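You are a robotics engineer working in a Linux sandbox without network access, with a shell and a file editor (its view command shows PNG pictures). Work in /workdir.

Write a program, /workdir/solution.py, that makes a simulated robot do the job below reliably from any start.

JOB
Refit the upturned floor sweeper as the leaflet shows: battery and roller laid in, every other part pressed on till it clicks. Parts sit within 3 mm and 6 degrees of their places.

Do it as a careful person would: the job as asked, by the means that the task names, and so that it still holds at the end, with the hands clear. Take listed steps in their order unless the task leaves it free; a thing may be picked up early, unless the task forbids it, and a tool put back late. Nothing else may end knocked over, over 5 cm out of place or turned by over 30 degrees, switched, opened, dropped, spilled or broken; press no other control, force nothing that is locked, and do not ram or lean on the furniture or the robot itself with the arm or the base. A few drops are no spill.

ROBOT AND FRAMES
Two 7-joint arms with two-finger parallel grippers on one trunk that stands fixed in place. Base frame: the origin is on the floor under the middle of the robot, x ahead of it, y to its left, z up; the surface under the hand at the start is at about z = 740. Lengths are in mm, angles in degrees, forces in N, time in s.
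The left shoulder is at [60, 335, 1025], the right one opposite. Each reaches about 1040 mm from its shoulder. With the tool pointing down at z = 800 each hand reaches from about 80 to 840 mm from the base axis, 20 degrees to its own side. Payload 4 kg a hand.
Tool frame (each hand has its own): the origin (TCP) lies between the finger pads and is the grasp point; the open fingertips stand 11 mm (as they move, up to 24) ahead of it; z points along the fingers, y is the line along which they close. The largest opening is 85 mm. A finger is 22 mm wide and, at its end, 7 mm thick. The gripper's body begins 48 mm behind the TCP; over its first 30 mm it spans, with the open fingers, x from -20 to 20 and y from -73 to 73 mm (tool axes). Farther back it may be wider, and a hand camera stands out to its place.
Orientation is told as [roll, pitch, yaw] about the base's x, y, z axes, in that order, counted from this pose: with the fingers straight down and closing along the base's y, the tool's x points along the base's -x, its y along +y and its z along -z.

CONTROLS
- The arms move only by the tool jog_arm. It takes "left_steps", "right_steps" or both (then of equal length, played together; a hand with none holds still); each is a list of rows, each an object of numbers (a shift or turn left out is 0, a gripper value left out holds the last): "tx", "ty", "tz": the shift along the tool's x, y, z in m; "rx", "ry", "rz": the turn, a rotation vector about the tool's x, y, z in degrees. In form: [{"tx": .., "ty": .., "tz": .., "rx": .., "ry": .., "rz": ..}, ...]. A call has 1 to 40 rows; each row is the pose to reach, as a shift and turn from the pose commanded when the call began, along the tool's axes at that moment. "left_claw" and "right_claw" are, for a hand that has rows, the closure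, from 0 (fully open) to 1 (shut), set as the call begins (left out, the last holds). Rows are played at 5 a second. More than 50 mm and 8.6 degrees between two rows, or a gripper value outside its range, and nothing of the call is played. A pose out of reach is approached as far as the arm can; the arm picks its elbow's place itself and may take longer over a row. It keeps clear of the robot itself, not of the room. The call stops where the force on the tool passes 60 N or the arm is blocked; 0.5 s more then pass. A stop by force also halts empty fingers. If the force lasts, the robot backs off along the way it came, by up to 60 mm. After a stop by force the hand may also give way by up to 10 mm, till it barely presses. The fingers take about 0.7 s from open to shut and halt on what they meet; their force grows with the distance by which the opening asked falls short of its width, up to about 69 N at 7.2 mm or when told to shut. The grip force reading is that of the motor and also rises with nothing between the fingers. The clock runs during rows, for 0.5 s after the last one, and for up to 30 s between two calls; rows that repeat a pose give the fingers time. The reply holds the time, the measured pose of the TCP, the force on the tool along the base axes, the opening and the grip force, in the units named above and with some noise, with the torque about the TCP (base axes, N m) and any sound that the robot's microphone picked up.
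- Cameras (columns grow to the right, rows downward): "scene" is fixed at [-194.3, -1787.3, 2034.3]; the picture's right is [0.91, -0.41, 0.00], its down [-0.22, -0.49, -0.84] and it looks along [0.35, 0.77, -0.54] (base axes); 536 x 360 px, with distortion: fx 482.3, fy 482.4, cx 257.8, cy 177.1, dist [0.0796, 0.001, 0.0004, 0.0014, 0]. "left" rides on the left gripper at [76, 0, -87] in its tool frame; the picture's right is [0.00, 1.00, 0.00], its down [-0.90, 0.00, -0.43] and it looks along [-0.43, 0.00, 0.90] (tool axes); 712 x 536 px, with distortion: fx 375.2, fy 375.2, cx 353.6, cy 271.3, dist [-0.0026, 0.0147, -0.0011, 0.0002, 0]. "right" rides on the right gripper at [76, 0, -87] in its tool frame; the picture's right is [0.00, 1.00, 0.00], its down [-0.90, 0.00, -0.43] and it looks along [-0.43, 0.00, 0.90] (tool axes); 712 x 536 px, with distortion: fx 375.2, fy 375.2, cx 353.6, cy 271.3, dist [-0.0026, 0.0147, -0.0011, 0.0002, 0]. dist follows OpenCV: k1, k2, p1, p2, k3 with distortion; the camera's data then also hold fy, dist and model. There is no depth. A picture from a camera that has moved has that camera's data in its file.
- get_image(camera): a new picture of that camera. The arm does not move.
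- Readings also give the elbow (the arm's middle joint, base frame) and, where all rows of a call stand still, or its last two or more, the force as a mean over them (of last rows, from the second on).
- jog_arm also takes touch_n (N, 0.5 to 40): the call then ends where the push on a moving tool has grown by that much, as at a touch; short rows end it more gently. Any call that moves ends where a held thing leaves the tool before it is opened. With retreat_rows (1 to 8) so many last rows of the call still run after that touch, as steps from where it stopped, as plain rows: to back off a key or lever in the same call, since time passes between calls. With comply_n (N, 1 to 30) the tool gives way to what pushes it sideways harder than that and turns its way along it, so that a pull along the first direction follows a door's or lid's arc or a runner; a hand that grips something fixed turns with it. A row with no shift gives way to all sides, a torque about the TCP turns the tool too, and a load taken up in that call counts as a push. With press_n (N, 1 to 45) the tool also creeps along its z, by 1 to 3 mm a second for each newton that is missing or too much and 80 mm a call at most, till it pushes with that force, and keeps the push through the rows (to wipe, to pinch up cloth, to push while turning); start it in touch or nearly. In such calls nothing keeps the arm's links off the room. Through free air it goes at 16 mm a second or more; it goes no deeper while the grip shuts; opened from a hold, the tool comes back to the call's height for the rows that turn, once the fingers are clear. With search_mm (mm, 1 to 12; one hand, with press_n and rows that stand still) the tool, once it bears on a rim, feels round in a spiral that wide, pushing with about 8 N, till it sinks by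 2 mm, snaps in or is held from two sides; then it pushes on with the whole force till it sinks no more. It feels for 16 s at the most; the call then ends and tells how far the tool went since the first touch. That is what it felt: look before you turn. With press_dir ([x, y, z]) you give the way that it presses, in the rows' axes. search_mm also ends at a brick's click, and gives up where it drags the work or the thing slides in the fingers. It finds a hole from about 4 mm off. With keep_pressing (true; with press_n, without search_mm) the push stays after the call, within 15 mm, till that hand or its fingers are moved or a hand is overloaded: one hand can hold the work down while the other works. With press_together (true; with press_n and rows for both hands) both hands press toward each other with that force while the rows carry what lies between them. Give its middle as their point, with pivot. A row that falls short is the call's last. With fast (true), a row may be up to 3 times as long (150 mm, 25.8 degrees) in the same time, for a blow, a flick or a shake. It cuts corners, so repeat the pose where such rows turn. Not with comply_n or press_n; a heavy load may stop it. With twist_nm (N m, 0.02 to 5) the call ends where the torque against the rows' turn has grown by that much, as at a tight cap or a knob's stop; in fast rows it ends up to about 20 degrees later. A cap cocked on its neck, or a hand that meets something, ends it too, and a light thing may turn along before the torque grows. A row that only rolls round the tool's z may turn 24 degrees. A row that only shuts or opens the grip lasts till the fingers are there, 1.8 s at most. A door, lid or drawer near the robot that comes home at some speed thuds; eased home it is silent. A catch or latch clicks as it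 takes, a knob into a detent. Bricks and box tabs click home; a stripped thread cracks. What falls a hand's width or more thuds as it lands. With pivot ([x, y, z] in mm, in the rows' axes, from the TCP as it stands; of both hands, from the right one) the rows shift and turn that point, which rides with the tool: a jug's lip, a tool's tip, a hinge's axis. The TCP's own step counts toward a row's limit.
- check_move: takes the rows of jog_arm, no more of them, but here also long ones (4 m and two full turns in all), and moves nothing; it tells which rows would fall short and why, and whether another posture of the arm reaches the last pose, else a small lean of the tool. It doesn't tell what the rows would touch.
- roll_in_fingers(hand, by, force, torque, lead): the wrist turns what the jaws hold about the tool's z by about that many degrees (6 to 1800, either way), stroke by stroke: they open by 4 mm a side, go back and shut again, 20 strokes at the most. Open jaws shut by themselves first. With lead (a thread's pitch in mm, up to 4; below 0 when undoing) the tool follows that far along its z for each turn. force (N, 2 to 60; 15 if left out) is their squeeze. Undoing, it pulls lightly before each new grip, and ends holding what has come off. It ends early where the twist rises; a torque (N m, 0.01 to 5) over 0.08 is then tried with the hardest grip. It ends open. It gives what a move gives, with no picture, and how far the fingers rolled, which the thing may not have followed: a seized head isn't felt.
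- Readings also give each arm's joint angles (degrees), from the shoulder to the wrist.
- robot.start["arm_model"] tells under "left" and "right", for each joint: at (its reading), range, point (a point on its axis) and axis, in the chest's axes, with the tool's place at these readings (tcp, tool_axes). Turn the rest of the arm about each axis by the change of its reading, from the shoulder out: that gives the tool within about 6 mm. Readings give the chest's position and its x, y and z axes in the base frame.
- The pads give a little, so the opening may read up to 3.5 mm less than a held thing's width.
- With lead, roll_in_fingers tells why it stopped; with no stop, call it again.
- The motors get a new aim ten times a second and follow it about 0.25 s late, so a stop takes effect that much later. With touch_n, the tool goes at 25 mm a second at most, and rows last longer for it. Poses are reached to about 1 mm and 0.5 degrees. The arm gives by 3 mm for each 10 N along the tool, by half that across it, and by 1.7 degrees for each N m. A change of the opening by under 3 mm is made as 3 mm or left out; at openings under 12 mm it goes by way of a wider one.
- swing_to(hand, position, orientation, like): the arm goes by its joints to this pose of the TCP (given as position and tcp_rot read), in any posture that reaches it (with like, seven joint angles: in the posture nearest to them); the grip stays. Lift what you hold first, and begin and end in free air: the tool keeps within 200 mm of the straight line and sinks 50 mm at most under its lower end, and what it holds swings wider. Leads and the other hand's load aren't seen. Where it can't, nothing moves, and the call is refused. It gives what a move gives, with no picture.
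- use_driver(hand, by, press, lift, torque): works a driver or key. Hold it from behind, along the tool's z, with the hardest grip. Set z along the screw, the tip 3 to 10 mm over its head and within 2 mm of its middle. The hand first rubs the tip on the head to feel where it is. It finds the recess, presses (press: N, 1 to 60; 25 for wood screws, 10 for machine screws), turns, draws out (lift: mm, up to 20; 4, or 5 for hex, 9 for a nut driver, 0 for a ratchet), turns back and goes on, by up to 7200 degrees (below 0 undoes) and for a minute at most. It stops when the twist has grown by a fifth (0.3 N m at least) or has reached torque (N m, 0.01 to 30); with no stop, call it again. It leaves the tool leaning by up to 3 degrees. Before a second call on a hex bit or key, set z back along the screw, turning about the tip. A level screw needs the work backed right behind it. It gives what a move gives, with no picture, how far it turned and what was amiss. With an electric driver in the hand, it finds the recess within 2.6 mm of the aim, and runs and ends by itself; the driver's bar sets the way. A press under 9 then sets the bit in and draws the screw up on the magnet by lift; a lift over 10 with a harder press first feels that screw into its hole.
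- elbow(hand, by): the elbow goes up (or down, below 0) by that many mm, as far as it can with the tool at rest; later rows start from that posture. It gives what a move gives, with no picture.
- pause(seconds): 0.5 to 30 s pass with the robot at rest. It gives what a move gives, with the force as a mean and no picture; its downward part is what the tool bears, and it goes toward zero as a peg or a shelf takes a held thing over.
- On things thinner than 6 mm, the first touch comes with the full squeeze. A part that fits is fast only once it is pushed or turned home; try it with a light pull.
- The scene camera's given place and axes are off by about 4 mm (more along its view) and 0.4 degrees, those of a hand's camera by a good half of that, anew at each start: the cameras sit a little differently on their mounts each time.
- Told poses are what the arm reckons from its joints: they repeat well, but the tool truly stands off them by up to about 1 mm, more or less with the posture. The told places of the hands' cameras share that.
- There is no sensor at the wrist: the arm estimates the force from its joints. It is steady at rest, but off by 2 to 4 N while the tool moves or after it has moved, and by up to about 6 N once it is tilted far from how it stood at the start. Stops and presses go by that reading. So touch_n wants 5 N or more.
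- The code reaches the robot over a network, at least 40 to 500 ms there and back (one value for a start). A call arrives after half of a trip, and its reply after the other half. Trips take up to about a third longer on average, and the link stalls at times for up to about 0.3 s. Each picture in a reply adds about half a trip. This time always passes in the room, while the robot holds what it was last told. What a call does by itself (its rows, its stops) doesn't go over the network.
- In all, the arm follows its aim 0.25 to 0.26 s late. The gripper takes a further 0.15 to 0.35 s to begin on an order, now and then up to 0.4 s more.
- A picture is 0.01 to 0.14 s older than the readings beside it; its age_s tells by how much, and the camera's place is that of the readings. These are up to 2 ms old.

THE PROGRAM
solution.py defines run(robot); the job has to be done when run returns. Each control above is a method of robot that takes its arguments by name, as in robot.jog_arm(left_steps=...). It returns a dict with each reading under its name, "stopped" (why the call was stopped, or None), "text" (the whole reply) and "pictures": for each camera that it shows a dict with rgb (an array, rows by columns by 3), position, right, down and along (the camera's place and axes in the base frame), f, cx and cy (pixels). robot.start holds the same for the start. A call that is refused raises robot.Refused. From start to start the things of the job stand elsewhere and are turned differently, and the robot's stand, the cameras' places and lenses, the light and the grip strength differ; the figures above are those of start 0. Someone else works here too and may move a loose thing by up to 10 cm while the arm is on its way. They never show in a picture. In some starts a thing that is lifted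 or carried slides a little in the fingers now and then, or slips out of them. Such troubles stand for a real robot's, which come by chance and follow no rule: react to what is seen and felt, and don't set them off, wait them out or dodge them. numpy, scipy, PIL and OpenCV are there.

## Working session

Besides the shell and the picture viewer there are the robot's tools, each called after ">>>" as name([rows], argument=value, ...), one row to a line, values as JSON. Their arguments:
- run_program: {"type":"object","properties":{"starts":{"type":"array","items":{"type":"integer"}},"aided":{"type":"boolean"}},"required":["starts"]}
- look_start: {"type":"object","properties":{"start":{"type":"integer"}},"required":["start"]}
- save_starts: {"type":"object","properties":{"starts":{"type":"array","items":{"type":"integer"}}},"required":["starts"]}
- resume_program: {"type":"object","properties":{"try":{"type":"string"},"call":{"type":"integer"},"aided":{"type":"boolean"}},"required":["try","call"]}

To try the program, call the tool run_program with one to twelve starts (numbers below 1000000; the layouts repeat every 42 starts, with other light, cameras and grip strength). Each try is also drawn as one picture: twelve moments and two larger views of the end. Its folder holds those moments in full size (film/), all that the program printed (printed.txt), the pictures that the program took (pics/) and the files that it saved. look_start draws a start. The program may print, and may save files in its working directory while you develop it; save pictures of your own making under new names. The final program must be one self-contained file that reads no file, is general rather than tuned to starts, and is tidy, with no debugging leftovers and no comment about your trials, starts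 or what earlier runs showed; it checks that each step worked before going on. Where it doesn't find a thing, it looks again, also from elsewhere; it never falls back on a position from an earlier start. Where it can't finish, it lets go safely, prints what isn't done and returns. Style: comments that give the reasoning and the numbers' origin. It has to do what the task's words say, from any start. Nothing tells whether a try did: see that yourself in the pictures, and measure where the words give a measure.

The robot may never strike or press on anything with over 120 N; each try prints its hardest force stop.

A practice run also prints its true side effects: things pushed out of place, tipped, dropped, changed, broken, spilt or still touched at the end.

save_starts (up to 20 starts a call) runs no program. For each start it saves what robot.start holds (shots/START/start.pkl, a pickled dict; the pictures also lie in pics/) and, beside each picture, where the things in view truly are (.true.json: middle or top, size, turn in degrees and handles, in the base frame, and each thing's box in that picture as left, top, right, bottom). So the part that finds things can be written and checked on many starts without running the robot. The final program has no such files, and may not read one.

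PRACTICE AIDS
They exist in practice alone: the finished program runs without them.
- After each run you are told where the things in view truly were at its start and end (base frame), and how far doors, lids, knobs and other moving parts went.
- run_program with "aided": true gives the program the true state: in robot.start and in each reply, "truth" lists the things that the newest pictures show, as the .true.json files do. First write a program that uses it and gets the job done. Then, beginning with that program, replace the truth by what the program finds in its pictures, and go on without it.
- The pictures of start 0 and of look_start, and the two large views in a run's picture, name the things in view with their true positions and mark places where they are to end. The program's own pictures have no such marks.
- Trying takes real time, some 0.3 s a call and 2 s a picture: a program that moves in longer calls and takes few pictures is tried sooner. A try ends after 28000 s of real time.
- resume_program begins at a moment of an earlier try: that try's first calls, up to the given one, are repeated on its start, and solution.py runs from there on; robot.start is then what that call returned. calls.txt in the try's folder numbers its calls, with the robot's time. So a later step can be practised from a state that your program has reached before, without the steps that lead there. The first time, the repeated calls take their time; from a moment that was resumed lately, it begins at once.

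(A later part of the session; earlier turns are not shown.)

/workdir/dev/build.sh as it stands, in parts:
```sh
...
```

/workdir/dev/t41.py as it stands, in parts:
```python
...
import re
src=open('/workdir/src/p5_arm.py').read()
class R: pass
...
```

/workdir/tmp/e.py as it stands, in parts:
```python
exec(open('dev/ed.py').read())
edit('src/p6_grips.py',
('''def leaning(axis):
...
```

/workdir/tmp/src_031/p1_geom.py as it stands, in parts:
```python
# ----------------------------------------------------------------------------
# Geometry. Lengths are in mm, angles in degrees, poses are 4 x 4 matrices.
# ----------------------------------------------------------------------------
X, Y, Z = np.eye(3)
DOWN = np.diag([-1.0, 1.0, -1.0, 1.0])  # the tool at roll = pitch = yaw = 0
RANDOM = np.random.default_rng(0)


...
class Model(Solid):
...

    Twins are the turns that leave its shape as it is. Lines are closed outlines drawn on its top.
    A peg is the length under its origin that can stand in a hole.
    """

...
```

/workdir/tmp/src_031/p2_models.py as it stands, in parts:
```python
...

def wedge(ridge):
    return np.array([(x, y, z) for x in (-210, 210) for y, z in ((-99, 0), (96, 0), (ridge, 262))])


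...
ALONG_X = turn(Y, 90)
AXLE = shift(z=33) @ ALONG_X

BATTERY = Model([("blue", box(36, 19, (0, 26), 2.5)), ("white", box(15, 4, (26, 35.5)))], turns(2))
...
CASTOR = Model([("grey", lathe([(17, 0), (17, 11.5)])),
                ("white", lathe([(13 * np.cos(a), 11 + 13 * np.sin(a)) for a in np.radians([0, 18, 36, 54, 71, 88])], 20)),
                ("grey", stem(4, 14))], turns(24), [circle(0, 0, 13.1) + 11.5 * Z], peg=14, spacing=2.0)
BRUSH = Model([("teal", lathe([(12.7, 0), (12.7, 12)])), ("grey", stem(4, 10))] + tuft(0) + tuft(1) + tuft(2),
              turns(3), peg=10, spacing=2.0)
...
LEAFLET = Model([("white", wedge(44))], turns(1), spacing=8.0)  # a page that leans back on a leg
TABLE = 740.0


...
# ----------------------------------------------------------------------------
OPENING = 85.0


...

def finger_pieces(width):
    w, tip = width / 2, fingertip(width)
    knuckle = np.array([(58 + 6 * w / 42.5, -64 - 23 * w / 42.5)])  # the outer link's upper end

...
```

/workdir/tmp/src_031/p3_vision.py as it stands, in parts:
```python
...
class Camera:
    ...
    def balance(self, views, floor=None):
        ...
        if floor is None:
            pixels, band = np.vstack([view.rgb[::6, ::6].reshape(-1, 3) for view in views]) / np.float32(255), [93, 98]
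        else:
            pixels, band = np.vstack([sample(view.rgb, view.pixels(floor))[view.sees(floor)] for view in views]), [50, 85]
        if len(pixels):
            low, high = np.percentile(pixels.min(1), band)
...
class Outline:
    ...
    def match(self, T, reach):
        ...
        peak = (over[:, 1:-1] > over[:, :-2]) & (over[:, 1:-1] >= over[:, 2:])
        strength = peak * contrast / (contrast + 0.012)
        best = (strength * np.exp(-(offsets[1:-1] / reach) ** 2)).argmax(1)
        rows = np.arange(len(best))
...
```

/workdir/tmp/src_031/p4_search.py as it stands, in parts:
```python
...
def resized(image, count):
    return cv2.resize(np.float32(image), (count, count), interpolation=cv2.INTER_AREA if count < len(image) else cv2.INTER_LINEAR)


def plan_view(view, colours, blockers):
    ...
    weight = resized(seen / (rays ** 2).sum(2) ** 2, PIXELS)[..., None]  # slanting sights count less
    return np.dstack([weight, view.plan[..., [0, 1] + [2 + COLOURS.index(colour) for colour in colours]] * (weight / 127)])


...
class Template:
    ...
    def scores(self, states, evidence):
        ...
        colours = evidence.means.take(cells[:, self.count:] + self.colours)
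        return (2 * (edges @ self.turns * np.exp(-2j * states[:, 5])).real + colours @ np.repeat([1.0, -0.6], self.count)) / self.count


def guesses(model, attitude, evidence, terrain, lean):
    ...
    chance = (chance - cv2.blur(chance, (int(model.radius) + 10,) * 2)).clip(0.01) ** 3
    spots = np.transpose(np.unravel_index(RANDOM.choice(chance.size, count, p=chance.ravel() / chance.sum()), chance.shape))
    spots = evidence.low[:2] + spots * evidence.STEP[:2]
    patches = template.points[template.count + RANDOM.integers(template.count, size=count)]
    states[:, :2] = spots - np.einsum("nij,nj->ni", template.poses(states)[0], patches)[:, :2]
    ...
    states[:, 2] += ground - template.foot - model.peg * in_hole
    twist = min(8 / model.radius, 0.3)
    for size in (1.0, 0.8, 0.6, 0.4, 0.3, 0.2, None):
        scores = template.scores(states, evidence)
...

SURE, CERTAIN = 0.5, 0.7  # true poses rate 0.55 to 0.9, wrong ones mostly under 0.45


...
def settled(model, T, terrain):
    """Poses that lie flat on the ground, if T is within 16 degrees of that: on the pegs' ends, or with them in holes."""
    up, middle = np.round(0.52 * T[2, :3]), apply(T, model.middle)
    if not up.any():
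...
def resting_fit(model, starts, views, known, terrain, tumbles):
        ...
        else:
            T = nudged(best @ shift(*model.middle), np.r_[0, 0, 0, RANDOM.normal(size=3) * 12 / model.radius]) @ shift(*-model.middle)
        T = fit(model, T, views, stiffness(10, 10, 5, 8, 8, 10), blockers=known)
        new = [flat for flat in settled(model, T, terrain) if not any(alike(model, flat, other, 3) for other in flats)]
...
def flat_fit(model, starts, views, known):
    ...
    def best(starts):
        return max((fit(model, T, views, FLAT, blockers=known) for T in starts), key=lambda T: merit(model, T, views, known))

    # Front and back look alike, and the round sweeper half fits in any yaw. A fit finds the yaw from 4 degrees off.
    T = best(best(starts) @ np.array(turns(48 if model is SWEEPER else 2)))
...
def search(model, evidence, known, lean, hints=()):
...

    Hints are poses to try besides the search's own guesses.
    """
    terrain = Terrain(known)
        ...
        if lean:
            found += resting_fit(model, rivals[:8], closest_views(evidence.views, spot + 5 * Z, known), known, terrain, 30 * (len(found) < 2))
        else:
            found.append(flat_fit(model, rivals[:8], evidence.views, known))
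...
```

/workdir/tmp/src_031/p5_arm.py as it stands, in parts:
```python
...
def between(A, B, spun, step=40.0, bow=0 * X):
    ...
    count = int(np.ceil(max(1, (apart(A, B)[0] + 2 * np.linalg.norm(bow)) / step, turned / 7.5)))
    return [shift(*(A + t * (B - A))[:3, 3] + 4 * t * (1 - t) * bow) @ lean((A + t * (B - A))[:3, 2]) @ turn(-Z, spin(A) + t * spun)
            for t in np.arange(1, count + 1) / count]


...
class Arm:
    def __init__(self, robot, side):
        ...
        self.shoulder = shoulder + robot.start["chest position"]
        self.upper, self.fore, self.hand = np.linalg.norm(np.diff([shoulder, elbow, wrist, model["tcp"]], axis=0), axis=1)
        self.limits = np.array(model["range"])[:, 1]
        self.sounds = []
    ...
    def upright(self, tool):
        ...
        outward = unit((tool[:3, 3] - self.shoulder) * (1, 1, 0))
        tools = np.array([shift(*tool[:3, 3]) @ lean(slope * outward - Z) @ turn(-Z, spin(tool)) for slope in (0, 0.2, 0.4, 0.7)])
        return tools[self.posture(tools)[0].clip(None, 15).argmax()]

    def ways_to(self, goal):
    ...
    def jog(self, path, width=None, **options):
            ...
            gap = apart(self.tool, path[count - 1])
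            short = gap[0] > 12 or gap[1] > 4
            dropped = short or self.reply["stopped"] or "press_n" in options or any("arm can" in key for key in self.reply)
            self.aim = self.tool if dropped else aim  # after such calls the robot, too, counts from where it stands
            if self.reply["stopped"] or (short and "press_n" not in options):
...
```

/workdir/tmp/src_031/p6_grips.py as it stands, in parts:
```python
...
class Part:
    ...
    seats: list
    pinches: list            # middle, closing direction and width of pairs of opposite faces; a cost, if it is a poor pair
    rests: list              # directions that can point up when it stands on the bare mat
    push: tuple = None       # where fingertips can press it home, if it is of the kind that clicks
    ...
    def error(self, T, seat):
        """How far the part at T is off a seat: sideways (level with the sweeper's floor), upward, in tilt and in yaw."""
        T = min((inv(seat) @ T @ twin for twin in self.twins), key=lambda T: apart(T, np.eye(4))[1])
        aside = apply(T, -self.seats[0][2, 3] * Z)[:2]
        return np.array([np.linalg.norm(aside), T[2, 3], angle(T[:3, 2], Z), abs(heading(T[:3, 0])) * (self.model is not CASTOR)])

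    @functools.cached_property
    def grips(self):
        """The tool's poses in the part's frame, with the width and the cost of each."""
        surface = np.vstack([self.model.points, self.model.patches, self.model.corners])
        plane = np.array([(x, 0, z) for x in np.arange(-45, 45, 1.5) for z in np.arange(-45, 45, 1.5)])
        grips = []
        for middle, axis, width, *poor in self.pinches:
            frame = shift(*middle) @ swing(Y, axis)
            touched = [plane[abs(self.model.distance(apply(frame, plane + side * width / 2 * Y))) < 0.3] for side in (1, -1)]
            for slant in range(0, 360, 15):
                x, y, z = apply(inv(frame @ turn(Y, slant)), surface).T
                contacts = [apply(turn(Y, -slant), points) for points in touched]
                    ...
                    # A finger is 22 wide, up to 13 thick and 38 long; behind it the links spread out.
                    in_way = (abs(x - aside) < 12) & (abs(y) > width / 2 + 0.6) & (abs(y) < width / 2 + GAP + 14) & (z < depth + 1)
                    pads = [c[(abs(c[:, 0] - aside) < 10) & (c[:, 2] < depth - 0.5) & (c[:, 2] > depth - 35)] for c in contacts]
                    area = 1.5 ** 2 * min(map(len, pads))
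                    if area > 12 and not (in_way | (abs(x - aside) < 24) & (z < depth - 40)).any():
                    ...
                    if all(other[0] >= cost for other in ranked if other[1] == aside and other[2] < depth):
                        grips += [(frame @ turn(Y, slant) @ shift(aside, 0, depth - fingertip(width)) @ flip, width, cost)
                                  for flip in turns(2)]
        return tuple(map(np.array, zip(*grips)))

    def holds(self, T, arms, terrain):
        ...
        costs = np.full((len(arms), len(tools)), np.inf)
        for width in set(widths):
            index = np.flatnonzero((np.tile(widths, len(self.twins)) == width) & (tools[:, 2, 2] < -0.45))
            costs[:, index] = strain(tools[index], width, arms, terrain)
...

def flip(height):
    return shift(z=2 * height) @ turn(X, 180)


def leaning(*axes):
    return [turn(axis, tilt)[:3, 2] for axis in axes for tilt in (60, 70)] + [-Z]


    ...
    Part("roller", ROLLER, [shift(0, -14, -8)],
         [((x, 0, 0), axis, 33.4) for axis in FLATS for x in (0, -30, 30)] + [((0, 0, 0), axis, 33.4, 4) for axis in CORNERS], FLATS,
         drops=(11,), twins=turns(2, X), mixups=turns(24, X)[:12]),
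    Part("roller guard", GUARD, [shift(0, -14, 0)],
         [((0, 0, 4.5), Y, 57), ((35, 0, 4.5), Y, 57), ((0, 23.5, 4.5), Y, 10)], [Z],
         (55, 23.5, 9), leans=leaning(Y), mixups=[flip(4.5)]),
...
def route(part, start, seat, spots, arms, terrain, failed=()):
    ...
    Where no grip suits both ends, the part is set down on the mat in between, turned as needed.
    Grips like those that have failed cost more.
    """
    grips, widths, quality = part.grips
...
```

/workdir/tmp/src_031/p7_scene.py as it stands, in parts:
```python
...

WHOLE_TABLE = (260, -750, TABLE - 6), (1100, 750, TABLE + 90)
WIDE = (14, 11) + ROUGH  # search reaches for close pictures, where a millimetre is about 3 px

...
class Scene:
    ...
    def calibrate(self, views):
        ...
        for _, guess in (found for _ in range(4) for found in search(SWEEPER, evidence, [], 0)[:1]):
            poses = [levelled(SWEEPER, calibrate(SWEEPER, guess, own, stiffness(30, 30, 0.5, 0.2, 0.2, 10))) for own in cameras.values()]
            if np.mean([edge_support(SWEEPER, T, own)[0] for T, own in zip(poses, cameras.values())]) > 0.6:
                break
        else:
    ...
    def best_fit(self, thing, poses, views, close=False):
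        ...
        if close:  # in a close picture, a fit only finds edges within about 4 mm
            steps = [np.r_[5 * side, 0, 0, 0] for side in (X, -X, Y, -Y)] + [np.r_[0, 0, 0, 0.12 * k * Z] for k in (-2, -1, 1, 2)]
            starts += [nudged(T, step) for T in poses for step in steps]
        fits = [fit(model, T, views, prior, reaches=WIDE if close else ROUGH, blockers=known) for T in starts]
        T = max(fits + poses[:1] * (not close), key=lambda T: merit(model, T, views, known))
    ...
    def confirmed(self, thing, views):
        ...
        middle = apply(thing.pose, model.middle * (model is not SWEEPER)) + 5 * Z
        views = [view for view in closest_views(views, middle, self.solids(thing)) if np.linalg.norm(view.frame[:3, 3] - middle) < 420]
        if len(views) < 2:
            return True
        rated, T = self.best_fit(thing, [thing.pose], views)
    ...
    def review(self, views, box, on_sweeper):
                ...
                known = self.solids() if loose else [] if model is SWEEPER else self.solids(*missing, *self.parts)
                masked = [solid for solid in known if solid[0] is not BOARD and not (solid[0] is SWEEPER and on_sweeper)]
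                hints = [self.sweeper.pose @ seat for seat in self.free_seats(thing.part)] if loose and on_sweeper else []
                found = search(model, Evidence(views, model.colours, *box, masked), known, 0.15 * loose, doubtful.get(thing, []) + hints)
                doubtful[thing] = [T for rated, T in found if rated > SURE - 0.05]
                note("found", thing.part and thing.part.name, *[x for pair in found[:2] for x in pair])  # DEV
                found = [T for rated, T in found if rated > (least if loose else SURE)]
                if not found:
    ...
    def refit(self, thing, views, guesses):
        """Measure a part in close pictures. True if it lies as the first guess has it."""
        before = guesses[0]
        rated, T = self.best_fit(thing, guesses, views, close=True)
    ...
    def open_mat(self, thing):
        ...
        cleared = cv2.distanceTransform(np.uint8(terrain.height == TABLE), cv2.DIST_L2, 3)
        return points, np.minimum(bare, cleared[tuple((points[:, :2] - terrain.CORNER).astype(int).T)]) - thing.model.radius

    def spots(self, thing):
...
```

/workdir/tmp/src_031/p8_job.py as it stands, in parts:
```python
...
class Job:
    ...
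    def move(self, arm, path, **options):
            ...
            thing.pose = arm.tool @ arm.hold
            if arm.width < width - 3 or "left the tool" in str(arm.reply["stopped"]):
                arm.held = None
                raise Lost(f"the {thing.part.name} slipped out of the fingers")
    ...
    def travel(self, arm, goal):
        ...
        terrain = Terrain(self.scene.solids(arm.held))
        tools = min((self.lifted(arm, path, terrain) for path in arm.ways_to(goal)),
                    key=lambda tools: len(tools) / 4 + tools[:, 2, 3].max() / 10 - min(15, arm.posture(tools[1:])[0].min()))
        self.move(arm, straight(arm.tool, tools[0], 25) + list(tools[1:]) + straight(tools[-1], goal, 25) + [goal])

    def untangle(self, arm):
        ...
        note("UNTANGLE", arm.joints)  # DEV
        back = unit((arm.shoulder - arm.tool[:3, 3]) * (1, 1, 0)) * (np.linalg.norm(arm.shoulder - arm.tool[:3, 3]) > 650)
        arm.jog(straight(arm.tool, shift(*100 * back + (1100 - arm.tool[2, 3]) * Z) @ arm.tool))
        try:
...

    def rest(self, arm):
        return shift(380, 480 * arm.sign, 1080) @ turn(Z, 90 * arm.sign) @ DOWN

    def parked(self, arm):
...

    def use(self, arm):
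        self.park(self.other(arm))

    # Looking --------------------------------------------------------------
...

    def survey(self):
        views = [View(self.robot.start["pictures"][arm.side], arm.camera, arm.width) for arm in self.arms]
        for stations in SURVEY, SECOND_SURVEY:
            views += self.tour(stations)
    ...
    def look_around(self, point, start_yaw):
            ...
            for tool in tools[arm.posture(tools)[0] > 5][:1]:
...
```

```bash
cd /workdir && cat > tmp/tidy.py <<'EOF'
exec(open('dev/ed.py').read())
edit('src/p1_geom.py',
('''RANDOM = np.random.default_rng(0)
''','''RANDOM = np.random.default_rng(0)  # for sampling surfaces and for the search's guesses
'''),
('''    A peg is the length under its origin that can stand in a hole.
''','''    A peg is the length under its origin that can stand in a hole. Its edges are sampled as points
    with a step along the edge, its faces as patches with a normal and a colour.
'''),
('''# ----------------------------------------------------------------------------
# Geometry. Lengths are in mm, angles in degrees, poses are 4 x 4 matrices.
''','''
# ----------------------------------------------------------------------------
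# Geometry: poses, convex solids, and models that can be fitted to pictures.
'''),
)
edit('src/p2_models.py',
('''                ("white", lathe([(13 * np.cos(a), 11 + 13 * np.sin(a)) for a in np.radians([0, 18, 36, 54, 71, 88])], 20)),
''','''                ("white", lathe([(13 * np.cos(a), 11 + 13 * np.sin(a))
                                 for a in np.radians([0, 18, 36, 54, 71, 88])], 20)),
'''),
('''def wedge(ridge):
''','''def wedge(ridge):
    """The room that the standing leaflet takes up, with its top edge at y = ridge."""
'''),
('''AXLE = shift(z=33) @ ALONG_X
''','''AXLE = shift(z=33) @ ALONG_X  # of a drive unit's wheel
'''),
('''TABLE = 740.0
''','''TABLE = 740.0  # the stated height of the work surface
'''),
('''OPENING = 85.0
''','''OPENING = 85.0  # the stated largest opening
'''),
('''def finger_pieces(width):
''','''def finger_pieces(width):
    """Each finger's pad (22 mm wide and 7 thick, as stated), the pad's holder and its three links."""
'''),
)
edit('src/p3_vision.py',
('''            pixels, band = np.vstack([view.rgb[::6, ::6].reshape(-1, 3) for view in views]) / np.float32(255), [93, 98]
        else:
            pixels, band = np.vstack([sample(view.rgb, view.pixels(floor))[view.sees(floor)] for view in views]), [50, 85]
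''','''            pixels = np.vstack([view.rgb[::6, ::6].reshape(-1, 3) for view in views]) / np.float32(255)
            band = 93, 98  # percentiles of brightness: the very brightest is glare
        else:
            pixels = np.vstack([sample(view.rgb, view.pixels(floor))[view.sees(floor)] for view in views])
            band = 50, 85  # the darker half holds the wells and the shadows
'''),
('''        strength = peak * contrast / (contrast + 0.012)
''','''        strength = peak * contrast / (contrast + 0.012)  # saturates, so that grey on grey counts too
'''),
)
edit('src/p4_search.py',
('''    return cv2.resize(np.float32(image), (count, count), interpolation=cv2.INTER_AREA if count < len(image) else cv2.INTER_LINEAR)
''','''    method = cv2.INTER_AREA if count < len(image) else cv2.INTER_LINEAR
    return cv2.resize(np.float32(image), (count, count), interpolation=method)
'''),
('''    return np.dstack([weight, view.plan[..., [0, 1] + [2 + COLOURS.index(colour) for colour in colours]] * (weight / 127)])
''','''    channels = [0, 1] + [2 + COLOURS.index(colour) for colour in colours]
    return np.dstack([weight, view.plan[..., channels] * (weight / 127)])
'''),
('''        return (2 * (edges @ self.turns * np.exp(-2j * states[:, 5])).real + colours @ np.repeat([1.0, -0.6], self.count)) / self.count
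''','''        # Edges count most, as colours shift with the light. The model's colour on the rim counts against it.
        return (2 * (edges @ self.turns * np.exp(-2j * states[:, 5])).real
                + colours @ np.repeat([1.0, -0.6], self.count)) / self.count
'''),
('''    spots = np.transpose(np.unravel_index(RANDOM.choice(chance.size, count, p=chance.ravel() / chance.sum()), chance.shape))
    spots = evidence.low[:2] + spots * evidence.STEP[:2]
''','''    cells = RANDOM.choice(chance.size, count, p=chance.ravel() / chance.sum())
    spots = evidence.low[:2] + np.transpose(np.unravel_index(cells, chance.shape)) * evidence.STEP[:2]
'''),
('''    twist = min(8 / model.radius, 0.3)
''','''    twist = min(8 / model.radius, 0.3)  # radians that move the model's rim about as far as a step in place does
'''),
('''SURE, CERTAIN = 0.5, 0.7  # true poses rate 0.55 to 0.9, wrong ones mostly under 0.45
''','''# Faint edges and shade keep a true pose's rating between 0.55 and 0.9; chance edges give up to about 0.45.
SURE, CERTAIN = 0.5, 0.7
'''),
('''    """Poses that lie flat on the ground, if T is within 16 degrees of that: on the pegs' ends, or with them in holes."""
''','''    """Poses that lie flat on the ground, if T is within 16 degrees of that: on the pegs, or with them in holes."""
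'''),
('''            T = nudged(best @ shift(*model.middle), np.r_[0, 0, 0, RANDOM.normal(size=3) * 12 / model.radius]) @ shift(*-model.middle)
''','''            tumble = np.r_[0, 0, 0, RANDOM.normal(size=3) * 12 / model.radius]
            T = nudged(best @ shift(*model.middle), tumble) @ shift(*-model.middle)
'''),
('''        return max((fit(model, T, views, FLAT, blockers=known) for T in starts), key=lambda T: merit(model, T, views, known))
''','''        return max((fit(model, T, views, FLAT, blockers=known) for T in starts),
                   key=lambda T: merit(model, T, views, known))
'''),
('''            found += resting_fit(model, rivals[:8], closest_views(evidence.views, spot + 5 * Z, known), known, terrain, 30 * (len(found) < 2))
''','''            close = closest_views(evidence.views, spot + 5 * Z, known)
            found += resting_fit(model, rivals[:8], close, known, terrain, tumbles=30 * (len(found) < 2))
'''),
('''    Hints are poses to try besides the search's own guesses.
''','''    Lean is the spread of the guesses' tilt in radians, or 0 for a thing that stands flat on the table.
    Hints are poses to try besides the search's own guesses.
'''),
)
edit('src/p5_arm.py',
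('''    return [shift(*(A + t * (B - A))[:3, 3] + 4 * t * (1 - t) * bow) @ lean((A + t * (B - A))[:3, 2]) @ turn(-Z, spin(A) + t * spun)
            for t in np.arange(1, count + 1) / count]
''','''    return [shift(*(A + t * (B - A))[:3, 3] + 4 * t * (1 - t) * bow) @ lean((A + t * (B - A))[:3, 2])
            @ turn(-Z, spin(A) + t * spun) for t in np.arange(1, count + 1) / count]
'''),
('''        self.upper, self.fore, self.hand = np.linalg.norm(np.diff([shoulder, elbow, wrist, model["tcp"]], axis=0), axis=1)
''','''        links = np.diff([shoulder, elbow, wrist, model["tcp"]], axis=0)
        self.upper, self.fore, self.hand = np.linalg.norm(links, axis=1)
'''),
('''        tools = np.array([shift(*tool[:3, 3]) @ lean(slope * outward - Z) @ turn(-Z, spin(tool)) for slope in (0, 0.2, 0.4, 0.7)])
''','''        tools = np.array([shift(*tool[:3, 3]) @ lean(slope * outward - Z) @ turn(-Z, spin(tool))
                          for slope in (0, 0.2, 0.4, 0.7)])
'''),
('''            short = gap[0] > 12 or gap[1] > 4
            dropped = short or self.reply["stopped"] or "press_n" in options or any("arm can" in key for key in self.reply)
''','''            short = gap[0] > 12 or gap[1] > 4  # far more than the stated 1 mm and 0.5 degrees, or the arm's lag
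            dropped = (short or self.reply["stopped"] or "press_n" in options
                       or any("arm can" in key for key in self.reply))
'''),
)
edit('src/p6_grips.py',
('''    pinches: list            # middle, closing direction and width of pairs of opposite faces; a cost, if it is a poor pair
''','''    pinches: list            # pairs of opposite faces: middle, closing direction, width, and a cost if the pair is poor
'''),
('''        """How far the part at T is off a seat: sideways (level with the sweeper's floor), upward, in tilt and in yaw."""
''','''        """How far the part at T is off a seat: sideways (at the sweeper's floor), upward, in tilt and in yaw."""
'''),
('''        return np.array([np.linalg.norm(aside), T[2, 3], angle(T[:3, 2], Z), abs(heading(T[:3, 0])) * (self.model is not CASTOR)])
''','''        yaw = abs(heading(T[:3, 0])) * (self.model is not CASTOR)  # the castor is round
        return np.array([np.linalg.norm(aside), T[2, 3], angle(T[:3, 2], Z), yaw])
'''),
('''        """The tool's poses in the part's frame, with the width and the cost of each."""
''','''        """The tool's poses in the part's frame, with the width and the cost of each.

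        A grip costs more the less of the pads it covers and the farther they are from the part's middle.
        """
'''),
('''            touched = [plane[abs(self.model.distance(apply(frame, plane + side * width / 2 * Y))) < 0.3] for side in (1, -1)]
''','''            touched = [plane[abs(self.model.distance(apply(frame, plane + side * width / 2 * Y))) < 0.3]
                       for side in (1, -1)]
'''),
('''                    in_way = (abs(x - aside) < 12) & (abs(y) > width / 2 + 0.6) & (abs(y) < width / 2 + GAP + 14) & (z < depth + 1)
                    pads = [c[(abs(c[:, 0] - aside) < 10) & (c[:, 2] < depth - 0.5) & (c[:, 2] > depth - 35)] for c in contacts]
''','''                    in_way = ((abs(x - aside) < 12) & (z < depth + 1)
                              & (abs(y) > width / 2 + 0.6) & (abs(y) < width / 2 + GAP + 14))
                    pads = [c[(abs(c[:, 0] - aside) < 10) & (c[:, 2] < depth - 0.5) & (c[:, 2] > depth - 35)]
                            for c in contacts]
'''),
('''                        grips += [(frame @ turn(Y, slant) @ shift(aside, 0, depth - fingertip(width)) @ flip, width, cost)
                                  for flip in turns(2)]
''','''                        tool = frame @ turn(Y, slant) @ shift(aside, 0, depth - fingertip(width))
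                        grips += [(tool @ half_turn, width, cost) for half_turn in turns(2)]
'''),
('''        for width in set(widths):
''','''        for width in set(widths):  # the tool may lean by up to 63 degrees: beyond that the wrist nears the table
'''),
('''         [((x, 0, 0), axis, 33.4) for axis in FLATS for x in (0, -30, 30)] + [((0, 0, 0), axis, 33.4, 4) for axis in CORNERS], FLATS,
         drops=(11,), twins=turns(2, X), mixups=turns(24, X)[:12]),
''','''         [((x, 0, 0), axis, 33.4) for axis in FLATS for x in (0, -30, 30)]
         + [((0, 0, 0), axis, 33.4, 4) for axis in CORNERS],
         FLATS, drops=(11,), twins=turns(2, X), mixups=turns(24, X)[:12]),
'''),
('''def flip(height):
''','''def flip(height):
    """The move that turns a part over about that height."""
'''),
('''def leaning(*axes):
''','''def leaning(*axes):
    """Directions that point up when a part leans steeply about one of the axes, or lies on its back."""
'''),
('''    Grips like those that have failed cost more.
''','''    Grips like those that have failed (within 8 degrees) cost more.
'''),
)
edit('src/p7_scene.py',
('''WHOLE_TABLE = (260, -750, TABLE - 6), (1100, 750, TABLE + 90)
''','''WHOLE_TABLE = (260, -750, TABLE - 6), (1100, 750, TABLE + 90)  # all that the hands reach, as high as a part stands
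'''),
('''            poses = [levelled(SWEEPER, calibrate(SWEEPER, guess, own, stiffness(30, 30, 0.5, 0.2, 0.2, 10))) for own in cameras.values()]
''','''            poses = [levelled(SWEEPER, calibrate(SWEEPER, guess, own, stiffness(30, 30, 0.5, 0.2, 0.2, 10)))
                     for own in cameras.values()]
'''),
('''            steps = [np.r_[5 * side, 0, 0, 0] for side in (X, -X, Y, -Y)] + [np.r_[0, 0, 0, 0.12 * k * Z] for k in (-2, -1, 1, 2)]
''','''            steps = [np.r_[5 * side, 0, 0, 0] for side in (X, -X, Y, -Y)]
            steps += [np.r_[0, 0, 0, 0.12 * k * Z] for k in (-2, -1, 1, 2)]
'''),
('''        views = [view for view in closest_views(views, middle, self.solids(thing)) if np.linalg.norm(view.frame[:3, 3] - middle) < 420]
''','''        views = [view for view in closest_views(views, middle, self.solids(thing))
                 if np.linalg.norm(view.frame[:3, 3] - middle) < 420]  # farther off, a pixel spans over 1.1 mm
'''),
('''                masked = [solid for solid in known if solid[0] is not BOARD and not (solid[0] is SWEEPER and on_sweeper)]
                hints = [self.sweeper.pose @ seat for seat in self.free_seats(thing.part)] if loose and on_sweeper else []
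                found = search(model, Evidence(views, model.colours, *box, masked), known, 0.15 * loose, doubtful.get(thing, []) + hints)
''','''                masked = [solid for solid in known
                          if solid[0] is not BOARD and not (solid[0] is SWEEPER and on_sweeper)]
                seats = self.free_seats(thing.part) if loose and on_sweeper else []
                hints = doubtful.get(thing, []) + [self.sweeper.pose @ seat for seat in seats]
                found = search(model, Evidence(views, model.colours, *box, masked), known, 0.15 * loose, hints)
'''),
('''        return points, np.minimum(bare, cleared[tuple((points[:, :2] - terrain.CORNER).astype(int).T)]) - thing.model.radius
''','''        cells = tuple((points[:, :2] - terrain.CORNER).astype(int).T)
        return points, np.minimum(bare, cleared[cells]) - thing.model.radius
'''),
('''        """Measure a part in close pictures. True if it lies as the first guess has it."""
''','''        """Measure a part in close pictures. True if it lies so near the first guess that a planned grip still fits."""
'''),
)
edit('src/p8_job.py',
('''        tools = min((self.lifted(arm, path, terrain) for path in arm.ways_to(goal)),
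                    key=lambda tools: len(tools) / 4 + tools[:, 2, 3].max() / 10 - min(15, arm.posture(tools[1:])[0].min()))
''','''        tools = min((self.lifted(arm, path, terrain) for path in arm.ways_to(goal)),
                    key=lambda way: len(way) / 4 + way[:, 2, 3].max() / 10 - min(15, arm.posture(way[1:])[0].min()))
'''),
('''        back = unit((arm.shoulder - arm.tool[:3, 3]) * (1, 1, 0)) * (np.linalg.norm(arm.shoulder - arm.tool[:3, 3]) > 650)
''','''        inward = arm.shoulder - arm.tool[:3, 3]
        back = unit(inward * (1, 1, 0)) * (np.linalg.norm(inward) > 650)  # a stretched arm can't rise that far
'''),
('''    def rest(self, arm):
''','''    def rest(self, arm):
        """Where a hand waits: high up on its own side, out of the other one's way."""
'''),
('''    def use(self, arm):
''','''    def use(self, arm):
        """Clear the table for this arm."""
'''),
('''    def survey(self):
''','''    def survey(self):
        """Find everything on the table; what the first round of pictures misses is sought from other places."""
'''),
('''            tools = np.array([self.raised(arm, shift(*point) @ lean(slope * outward - Z) @ turn(-Z, arm.sign * yaw) @ shift(40, 0, -190))
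                              for slope in (0, 0.2, -0.2, 0.4, 0.7, 1.1)])
''','''            stand_off = turn(-Z, arm.sign * yaw) @ shift(40, 0, -190)
            tools = np.array([self.raised(arm, shift(*point) @ lean(slope * outward - Z) @ stand_off)
                              for slope in (0, 0.2, -0.2, 0.4, 0.7, 1.1)])
'''),
('''            masked += [(arm.held.model, view.tool @ arm.hold) for view in views if arm.held and view.camera is arm.camera]
''','''            masked += [(arm.held.model, view.tool @ arm.hold)
                       for view in views if arm.held and view.camera is arm.camera]
'''),
('''            worth[k] = (shown + np.sin(np.radians(angle(middle - eye, own_sight))) - abs(angle(eye - middle, Z) - 50) / 50
                        + 0.8 * min(abs(unit(middle - eye) @ arm.tool[:3, 1]), 0.6)
''','''            sight = unit(middle - eye)
            worth[k] = (shown + np.sin(np.radians(angle(sight, own_sight))) - abs(angle(-sight, Z) - 50) / 50
                        + 0.8 * min(abs(sight @ arm.tool[:3, 1]), 0.6)
'''),
('''        """This hand's picture, the other's if that is not parked, and the sweeper's pose in them (None if it had moved)."""
''','''        """This hand's picture, the other's unless it is parked, and the sweeper's pose there (None if it had moved)."""
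'''),
('''        """Push a part that has come to lie in a tight spot of the mat 70 mm toward open room, with the shut fingertips."""
''','''        """Push a part that lies in a tight spot of the mat 70 mm toward open room, with the shut fingertips."""
'''),
('''        starts, ends = (np.array([shift(*tip) @ stance for tip in tips + length * ways for stance in stances]) for length in (0, 80))
        costs = (strain(starts, 0, self.arms, Terrain(scene.solids())) + strain(ends, 0, self.arms, Terrain(scene.solids(thing)))
''','''        starts, ends = (np.array([shift(*tip) @ stance for tip in tips + length * ways for stance in stances])
                        for length in (0, 80))
        costs = (strain(starts, 0, self.arms, Terrain(scene.solids()))
                 + strain(ends, 0, self.arms, Terrain(scene.solids(thing)))
'''),
('''        slides = [np.eye(4), shift(4), shift(-4), shift(z=4), shift(z=9), turn(Y, 8), turn(Y, -8), turn(Y, 18), turn(Y, -18)]
''','''        slides = [np.eye(4), shift(4), shift(-4), shift(z=4), shift(z=9)] + [turn(Y, by) for by in (8, -8, 18, -18)]
'''),
('''        if supports.max() < SURE - 0.08:
''','''        if supports.max() < SURE - 0.08:  # in the fingers' shade, edges are fainter
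'''),
('''        """Of these poses of the held part and their twins, the one that the arm reaches best. The last is the last resort."""
''','''        """Of these poses of the held part and their twins, the one best reached. The last pose is a last resort."""
'''),
('''            if np.linalg.norm(error[:2]) < 2.5 and np.linalg.norm(error[3:]) < 0.04:
''','''            # A correction under 2.5 mm and 2.3 degrees is made exactly enough to need no second look.
            if np.linalg.norm(error[:2]) < 2.5 and np.linalg.norm(error[3:]) < 0.04:
'''),
('''        self.move(arm, straight(arm.tool, end, 3) + [end], touch_n=8)
''','''        self.move(arm, straight(arm.tool, end, 3) + [end], touch_n=8)  # twice the force reading's stated error
'''),
('''        for x, y, z, pitch, roll in ((1.3, 1.3, 3, 2.5, 8), (1.3, 1.3, -2.3, 2.5, 8), (-1.3, 1.3, -2.3, 2.5, 8), (-1.3, 1.3, -2.3, 0, 8),
                                     (-0.5, -1.3, -2.3, 0, 8), (-0.5, -1.3, -2.8, 0, 0), (0, 0, -2.8, 0, 0)):
''','''        for x, y, z, pitch, roll in ((1.3, 1.3, 3, 2.5, 8), (1.3, 1.3, -2.3, 2.5, 8),      # the corner goes in,
                                     (-1.3, 1.3, -2.3, 2.5, 8), (-1.3, 1.3, -2.3, 0, 8),   # to the end wall,
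                                     (-0.5, -1.3, -2.3, 0, 8), (-0.5, -1.3, -2.8, 0, 0),   # to the side wall,
                                     (0, 0, -2.8, 0, 0)):                                  # and to the middle
'''),
('''        tools = np.array([shift(*top + 10 * Z) @ lean(slope * unit(top * (1, 1, 0)) - Z) @ turn(Z, yaw) @ shift(z=-fingertip(0))
                          for top in tops for slope in (0, 0.2, 0.4) for yaw in range(0, 360, 30)])
''','''        tools = np.array([shift(*top + 10 * Z) @ lean(slope * unit(top * (1, 1, 0)) - Z)
                          @ turn(Z, yaw) @ shift(z=-fingertip(0))
                          for top in tops for slope in (0, 0.2, 0.4) for yaw in range(0, 360, 30)])
'''),
('''        if self.move(arm, straight(arm.tool, shift(z=-18) @ arm.tool, 3), touch_n=8):
''','''        if self.move(arm, straight(arm.tool, shift(z=-18) @ arm.tool, 3), touch_n=8):  # 8 mm past the part's top
'''),
('''        """After a mishap: set a part that is still held down on the mat or where it came from, and draw the fingers back."""
''','''        """After a mishap: set a part that is still held down on the mat or where it came from, and draw back."""
'''),
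('''        for _ in range(20):
''','''        for _ in range(20):  # a part takes two to five steps; the rest is for mishaps
'''),
('''                    elif max(error[:2]) > 3 or max(error[2:]) > 6:
''','''                    elif max(error[:2]) > 3 or max(error[2:]) > 6:  # the job's limits
'''),
('''            if arm.width < width - 3 or "left the tool" in str(arm.reply["stopped"]):
''','''            # Fingers that lose their part close further.
            if arm.width < width - 3 or "left the tool" in str(arm.reply["stopped"]):
'''),
('''        opening = max(min(OPENING, width + 2 * gap) for gap in (GAP, 7, 10)
''','''        # The fingers open as widely as there is room for, which forgives an error in the part's place.
        opening = max(min(OPENING, width + 2 * gap) for gap in (GAP, 7, 10)
'''),
)
EOF
python tmp/tidy.py && dev/build.sh final && awk 'length>120{print FNR":"length": "$0}' solution.py; cat > tmp/astdiff.py <<'EOF'
import ast,sys,difflib
def norm(p):
    t=ast.parse(open(p).read())
    for n in ast.walk(t):
        if isinstance(n,(ast.FunctionDef,ast.ClassDef,ast.Module)) and ast.get_docstring(n): n.body=n.body[1:] or [ast.Pass()]
    return ast.unparse(t).splitlines()
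for l in difflib.unified_diff(norm(sys.argv[1]),norm(sys.argv[2]),n=0,lineterm=''):
    if not l.startswith('@@'): print(l[:230])
EOF
python tmp/astdiff.py tmp/final_031.py solution.py; grep -n 'note(\|record(\|DEV\|truth\|open(' solution.py
```

```text
1981 solution.py
--- 
+++ 
-            pixels, band = (np.vstack([view.rgb[::6, ::6].reshape(-1, 3) for view in views]) / np.float32(255), [93, 98])
+            pixels = np.vstack([view.rgb[::6, ::6].reshape(-1, 3) for view in views]) / np.float32(255)
+            band = (93, 98)
-            pixels, band = (np.vstack([sample(view.rgb, view.pixels(floor))[view.sees(floor)] for view in views]), [50, 85])
+            pixels = np.vstack([sample(view.rgb, view.pixels(floor))[view.sees(floor)] for view in views])
+            band = (50, 85)
-    return cv2.resize(np.float32(image), (count, count), interpolation=cv2.INTER_AREA if count < len(image) else cv2.INTER_LINEAR)
+    method = cv2.INTER_AREA if count < len(image) else cv2.INTER_LINEAR
+    return cv2.resize(np.float32(image), (count, count), interpolation=method)
-    return np.dstack([weight, view.plan[..., [0, 1] + [2 + COLOURS.index(colour) for colour in colours]] * (weight / 127)])
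+    channels = [0, 1] + [2 + COLOURS.index(colour) for colour in colours]
+    return np.dstack([weight, view.plan[..., channels] * (weight / 127)])
-    spots = np.transpose(np.unravel_index(RANDOM.choice(chance.size, count, p=chance.ravel() / chance.sum()), chance.shape))
-    spots = evidence.low[:2] + spots * evidence.STEP[:2]
+    cells = RANDOM.choice(chance.size, count, p=chance.ravel() / chance.sum())
+    spots = evidence.low[:2] + np.transpose(np.unravel_index(cells, chance.shape)) * evidence.STEP[:2]
-            T = nudged(best @ shift(*model.middle), np.r_[0, 0, 0, RANDOM.normal(size=3) * 12 / model.radius]) @ shift(*-model.middle)
+            tumble = np.r_[0, 0, 0, RANDOM.normal(size=3) * 12 / model.radius]
+            T = nudged(best @ shift(*model.middle), tumble) @ shift(*-model.middle)
-            found += resting_fit(model, rivals[:8], closest_views(evidence.views, spot + 5 * Z, known), known, terrain, 30 * (len(found) < 2))
+            close = closest_views(evidence.views, spot + 5 * Z, known)
+            found += resting_fit(model, rivals[:8], close, known, terrain, tumbles=30 * (len(found) < 2))
-        self.upper, self.fore, self.hand = np.linalg.norm(np.diff([shoulder, elbow, wrist, model['tcp']], axis=0), axis=1)
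+        links = np.diff([shoulder, elbow, wrist, model['tcp']], axis=0)
+        self.upper, self.fore, self.hand = np.linalg.norm(links, axis=1)
-        return np.array([np.linalg.norm(aside), T[2, 3], angle(T[:3, 2], Z), abs(heading(T[:3, 0])) * (self.model is not CASTOR)])
+        yaw = abs(heading(T[:3, 0])) * (self.model is not CASTOR)
+        return np.array([np.linalg.norm(aside), T[2, 3], angle(T[:3, 2], Z), yaw])
-                    in_way = (abs(x - aside) < 12) & (abs(y) > width / 2 + 0.6) & (abs(y) < width / 2 + GAP + 14) & (z < depth + 1)
+                    in_way = (abs(x - aside) < 12) & (z < depth + 1) & (abs(y) > width / 2 + 0.6) & (abs(y) < width / 2 + GAP + 14)
-                        grips += [(frame @ turn(Y, slant) @ shift(aside, 0, depth - fingertip(width)) @ flip, width, cost) for flip in turns(2)]
+                        tool = frame @ turn(Y, slant) @ shift(aside, 0, depth - fingertip(width))
+                        grips += [(tool @ half_turn, width, cost) for half_turn in turns(2)]
-            steps = [np.r_[5 * side, 0, 0, 0] for side in (X, -X, Y, -Y)] + [np.r_[0, 0, 0, 0.12 * k * Z] for k in (-2, -1, 1, 2)]
+            steps = [np.r_[5 * side, 0, 0, 0] for side in (X, -X, Y, -Y)]
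+            steps += [np.r_[0, 0, 0, 0.12 * k * Z] for k in (-2, -1, 1, 2)]
-                hints = [self.sweeper.pose @ seat for seat in self.free_seats(thing.part)] if loose and on_sweeper else []
-                found = search(model, Evidence(views, model.colours, *box, masked), known, 0.15 * loose, doubtful.get(thing, []) + hints)
+                seats = self.free_seats(thing.part) if loose and on_sweeper else []
+                hints = doubtful.get(thing, []) + [self.sweeper.pose @ seat for seat in seats]
+                found = search(model, Evidence(views, model.colours, *box, masked), known, 0.15 * loose, hints)
-        return (points, np.minimum(bare, cleared[tuple((points[:, :2] - terrain.CORNER).astype(int).T)]) - thing.model.radius)
+        cells = tuple((points[:, :2] - terrain.CORNER).astype(int).T)
+        return (points, np.minimum(bare, cleared[cells]) - thing.model.radius)
-        tools = min((self.lifted(arm, path, terrain) for path in arm.ways_to(goal)), key=lambda tools: len(tools) / 4 + tools[:, 2, 3].max() / 10 - min(15, arm.posture(tools[1:])[0].min()))
+        tools = min((self.lifted(arm, path, terrain) for path in arm.ways_to(goal)), key=lambda way: len(way) / 4 + way[:, 2, 3].max() / 10 - min(15, arm.posture(way[1:])[0].min()))
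-        back = unit((arm.shoulder - arm.tool[:3, 3]) * (1, 1, 0)) * (np.linalg.norm(arm.shoulder - arm.tool[:3, 3]) > 650)
+        inward = arm.shoulder - arm.tool[:3, 3]
+        back = unit(inward * (1, 1, 0)) * (np.linalg.norm(inward) > 650)
-            tools = np.array([self.raised(arm, shift(*point) @ lean(slope * outward - Z) @ turn(-Z, arm.sign * yaw) @ shift(40, 0, -190)) for slope in (0, 0.2, -0.2, 0.4, 0.7, 1.1)])
+            stand_off = turn(-Z, arm.sign * yaw) @ shift(40, 0, -190)
+            tools = np.array([self.raised(arm, shift(*point) @ lean(slope * outward - Z) @ stand_off) for slope in (0, 0.2, -0.2, 0.4, 0.7, 1.1)])
-            worth[k] = shown + np.sin(np.radians(angle(middle - eye, own_sight))) - abs(angle(eye - middle, Z) - 50) / 50 + 0.8 * min(abs(unit(middle - eye) @ arm.tool[:3, 1]), 0.6) + min(margin[k], 35) / 100 - abs(roll[k] - help
+            sight = unit(middle - eye)
+            worth[k] = shown + np.sin(np.radians(angle(sight, own_sight))) - abs(angle(-sight, Z) - 50) / 50 + 0.8 * min(abs(sight @ arm.tool[:3, 1]), 0.6) + min(margin[k], 35) / 100 - abs(roll[k] - helper.roll) / 1000
-        slides = [np.eye(4), shift(4), shift(-4), shift(z=4), shift(z=9), turn(Y, 8), turn(Y, -8), turn(Y, 18), turn(Y, -18)]
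+        slides = [np.eye(4), shift(4), shift(-4), shift(z=4), shift(z=9)] + [turn(Y, by) for by in (8, -8, 18, -18)]
```

```bash
cd /workdir && dev/build.sh && cat > dev/check.py <<'EOF'
"""Check a pasted-free summary: list files of a try."""
EOF
rm dev/check.py; ls runs/031_start133; df -h /workdir | tail -1; du -sh runs
```

```text
2040 solution.py
calls.txt
film
film.png
log.txt
pics
printed.txt
rec.pkl
solution.py
start.pkl
v101.pkl
v107.pkl
v108.pkl
v11.pkl
v110.pkl
v111.pkl
v118.pkl
v119.pkl
v124.pkl
v13.pkl
v130.pkl
v131.pkl
v137.pkl
v138.pkl
v141.pkl
v148.pkl
v152.pkl
v16.pkl
v162.pkl
v169.pkl
v170.pkl
v176.pkl
v177.pkl
v18.pkl
v180.pkl
v187.pkl
v190.pkl
v20.pkl
v200.pkl
v207.pkl
v208.pkl
v215.pkl
v216.pkl
v219.pkl
v22.pkl
v226.pkl
v229.pkl
v235.pkl
v236.pkl
v238.pkl
v239.pkl
v24.pkl
v245.pkl
v246.pkl
v249.pkl
v256.pkl
v258.pkl
v26.pkl
v264.pkl
v265.pkl
v267.pkl
v268.pkl
v276.pkl
v277.pkl
v280.pkl
v287.pkl
v29.pkl
v290.pkl
v296.pkl
v297.pkl
v3.pkl
v307.pkl
v308.pkl
v311.pkl
v318.pkl
v35.pkl
v36.pkl
v43.pkl
v44.pkl
v49.pkl
v5.pkl
v55.pkl
v56.pkl
v62.pkl
v63.pkl
v66.pkl
v7.pkl
v73.pkl
v76.pkl
v85.pkl
v87.pkl
v89.pkl
v9.pkl
v91.pkl
/dev/vda        252G   12G   71G  14% /
9.5G	runs
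```

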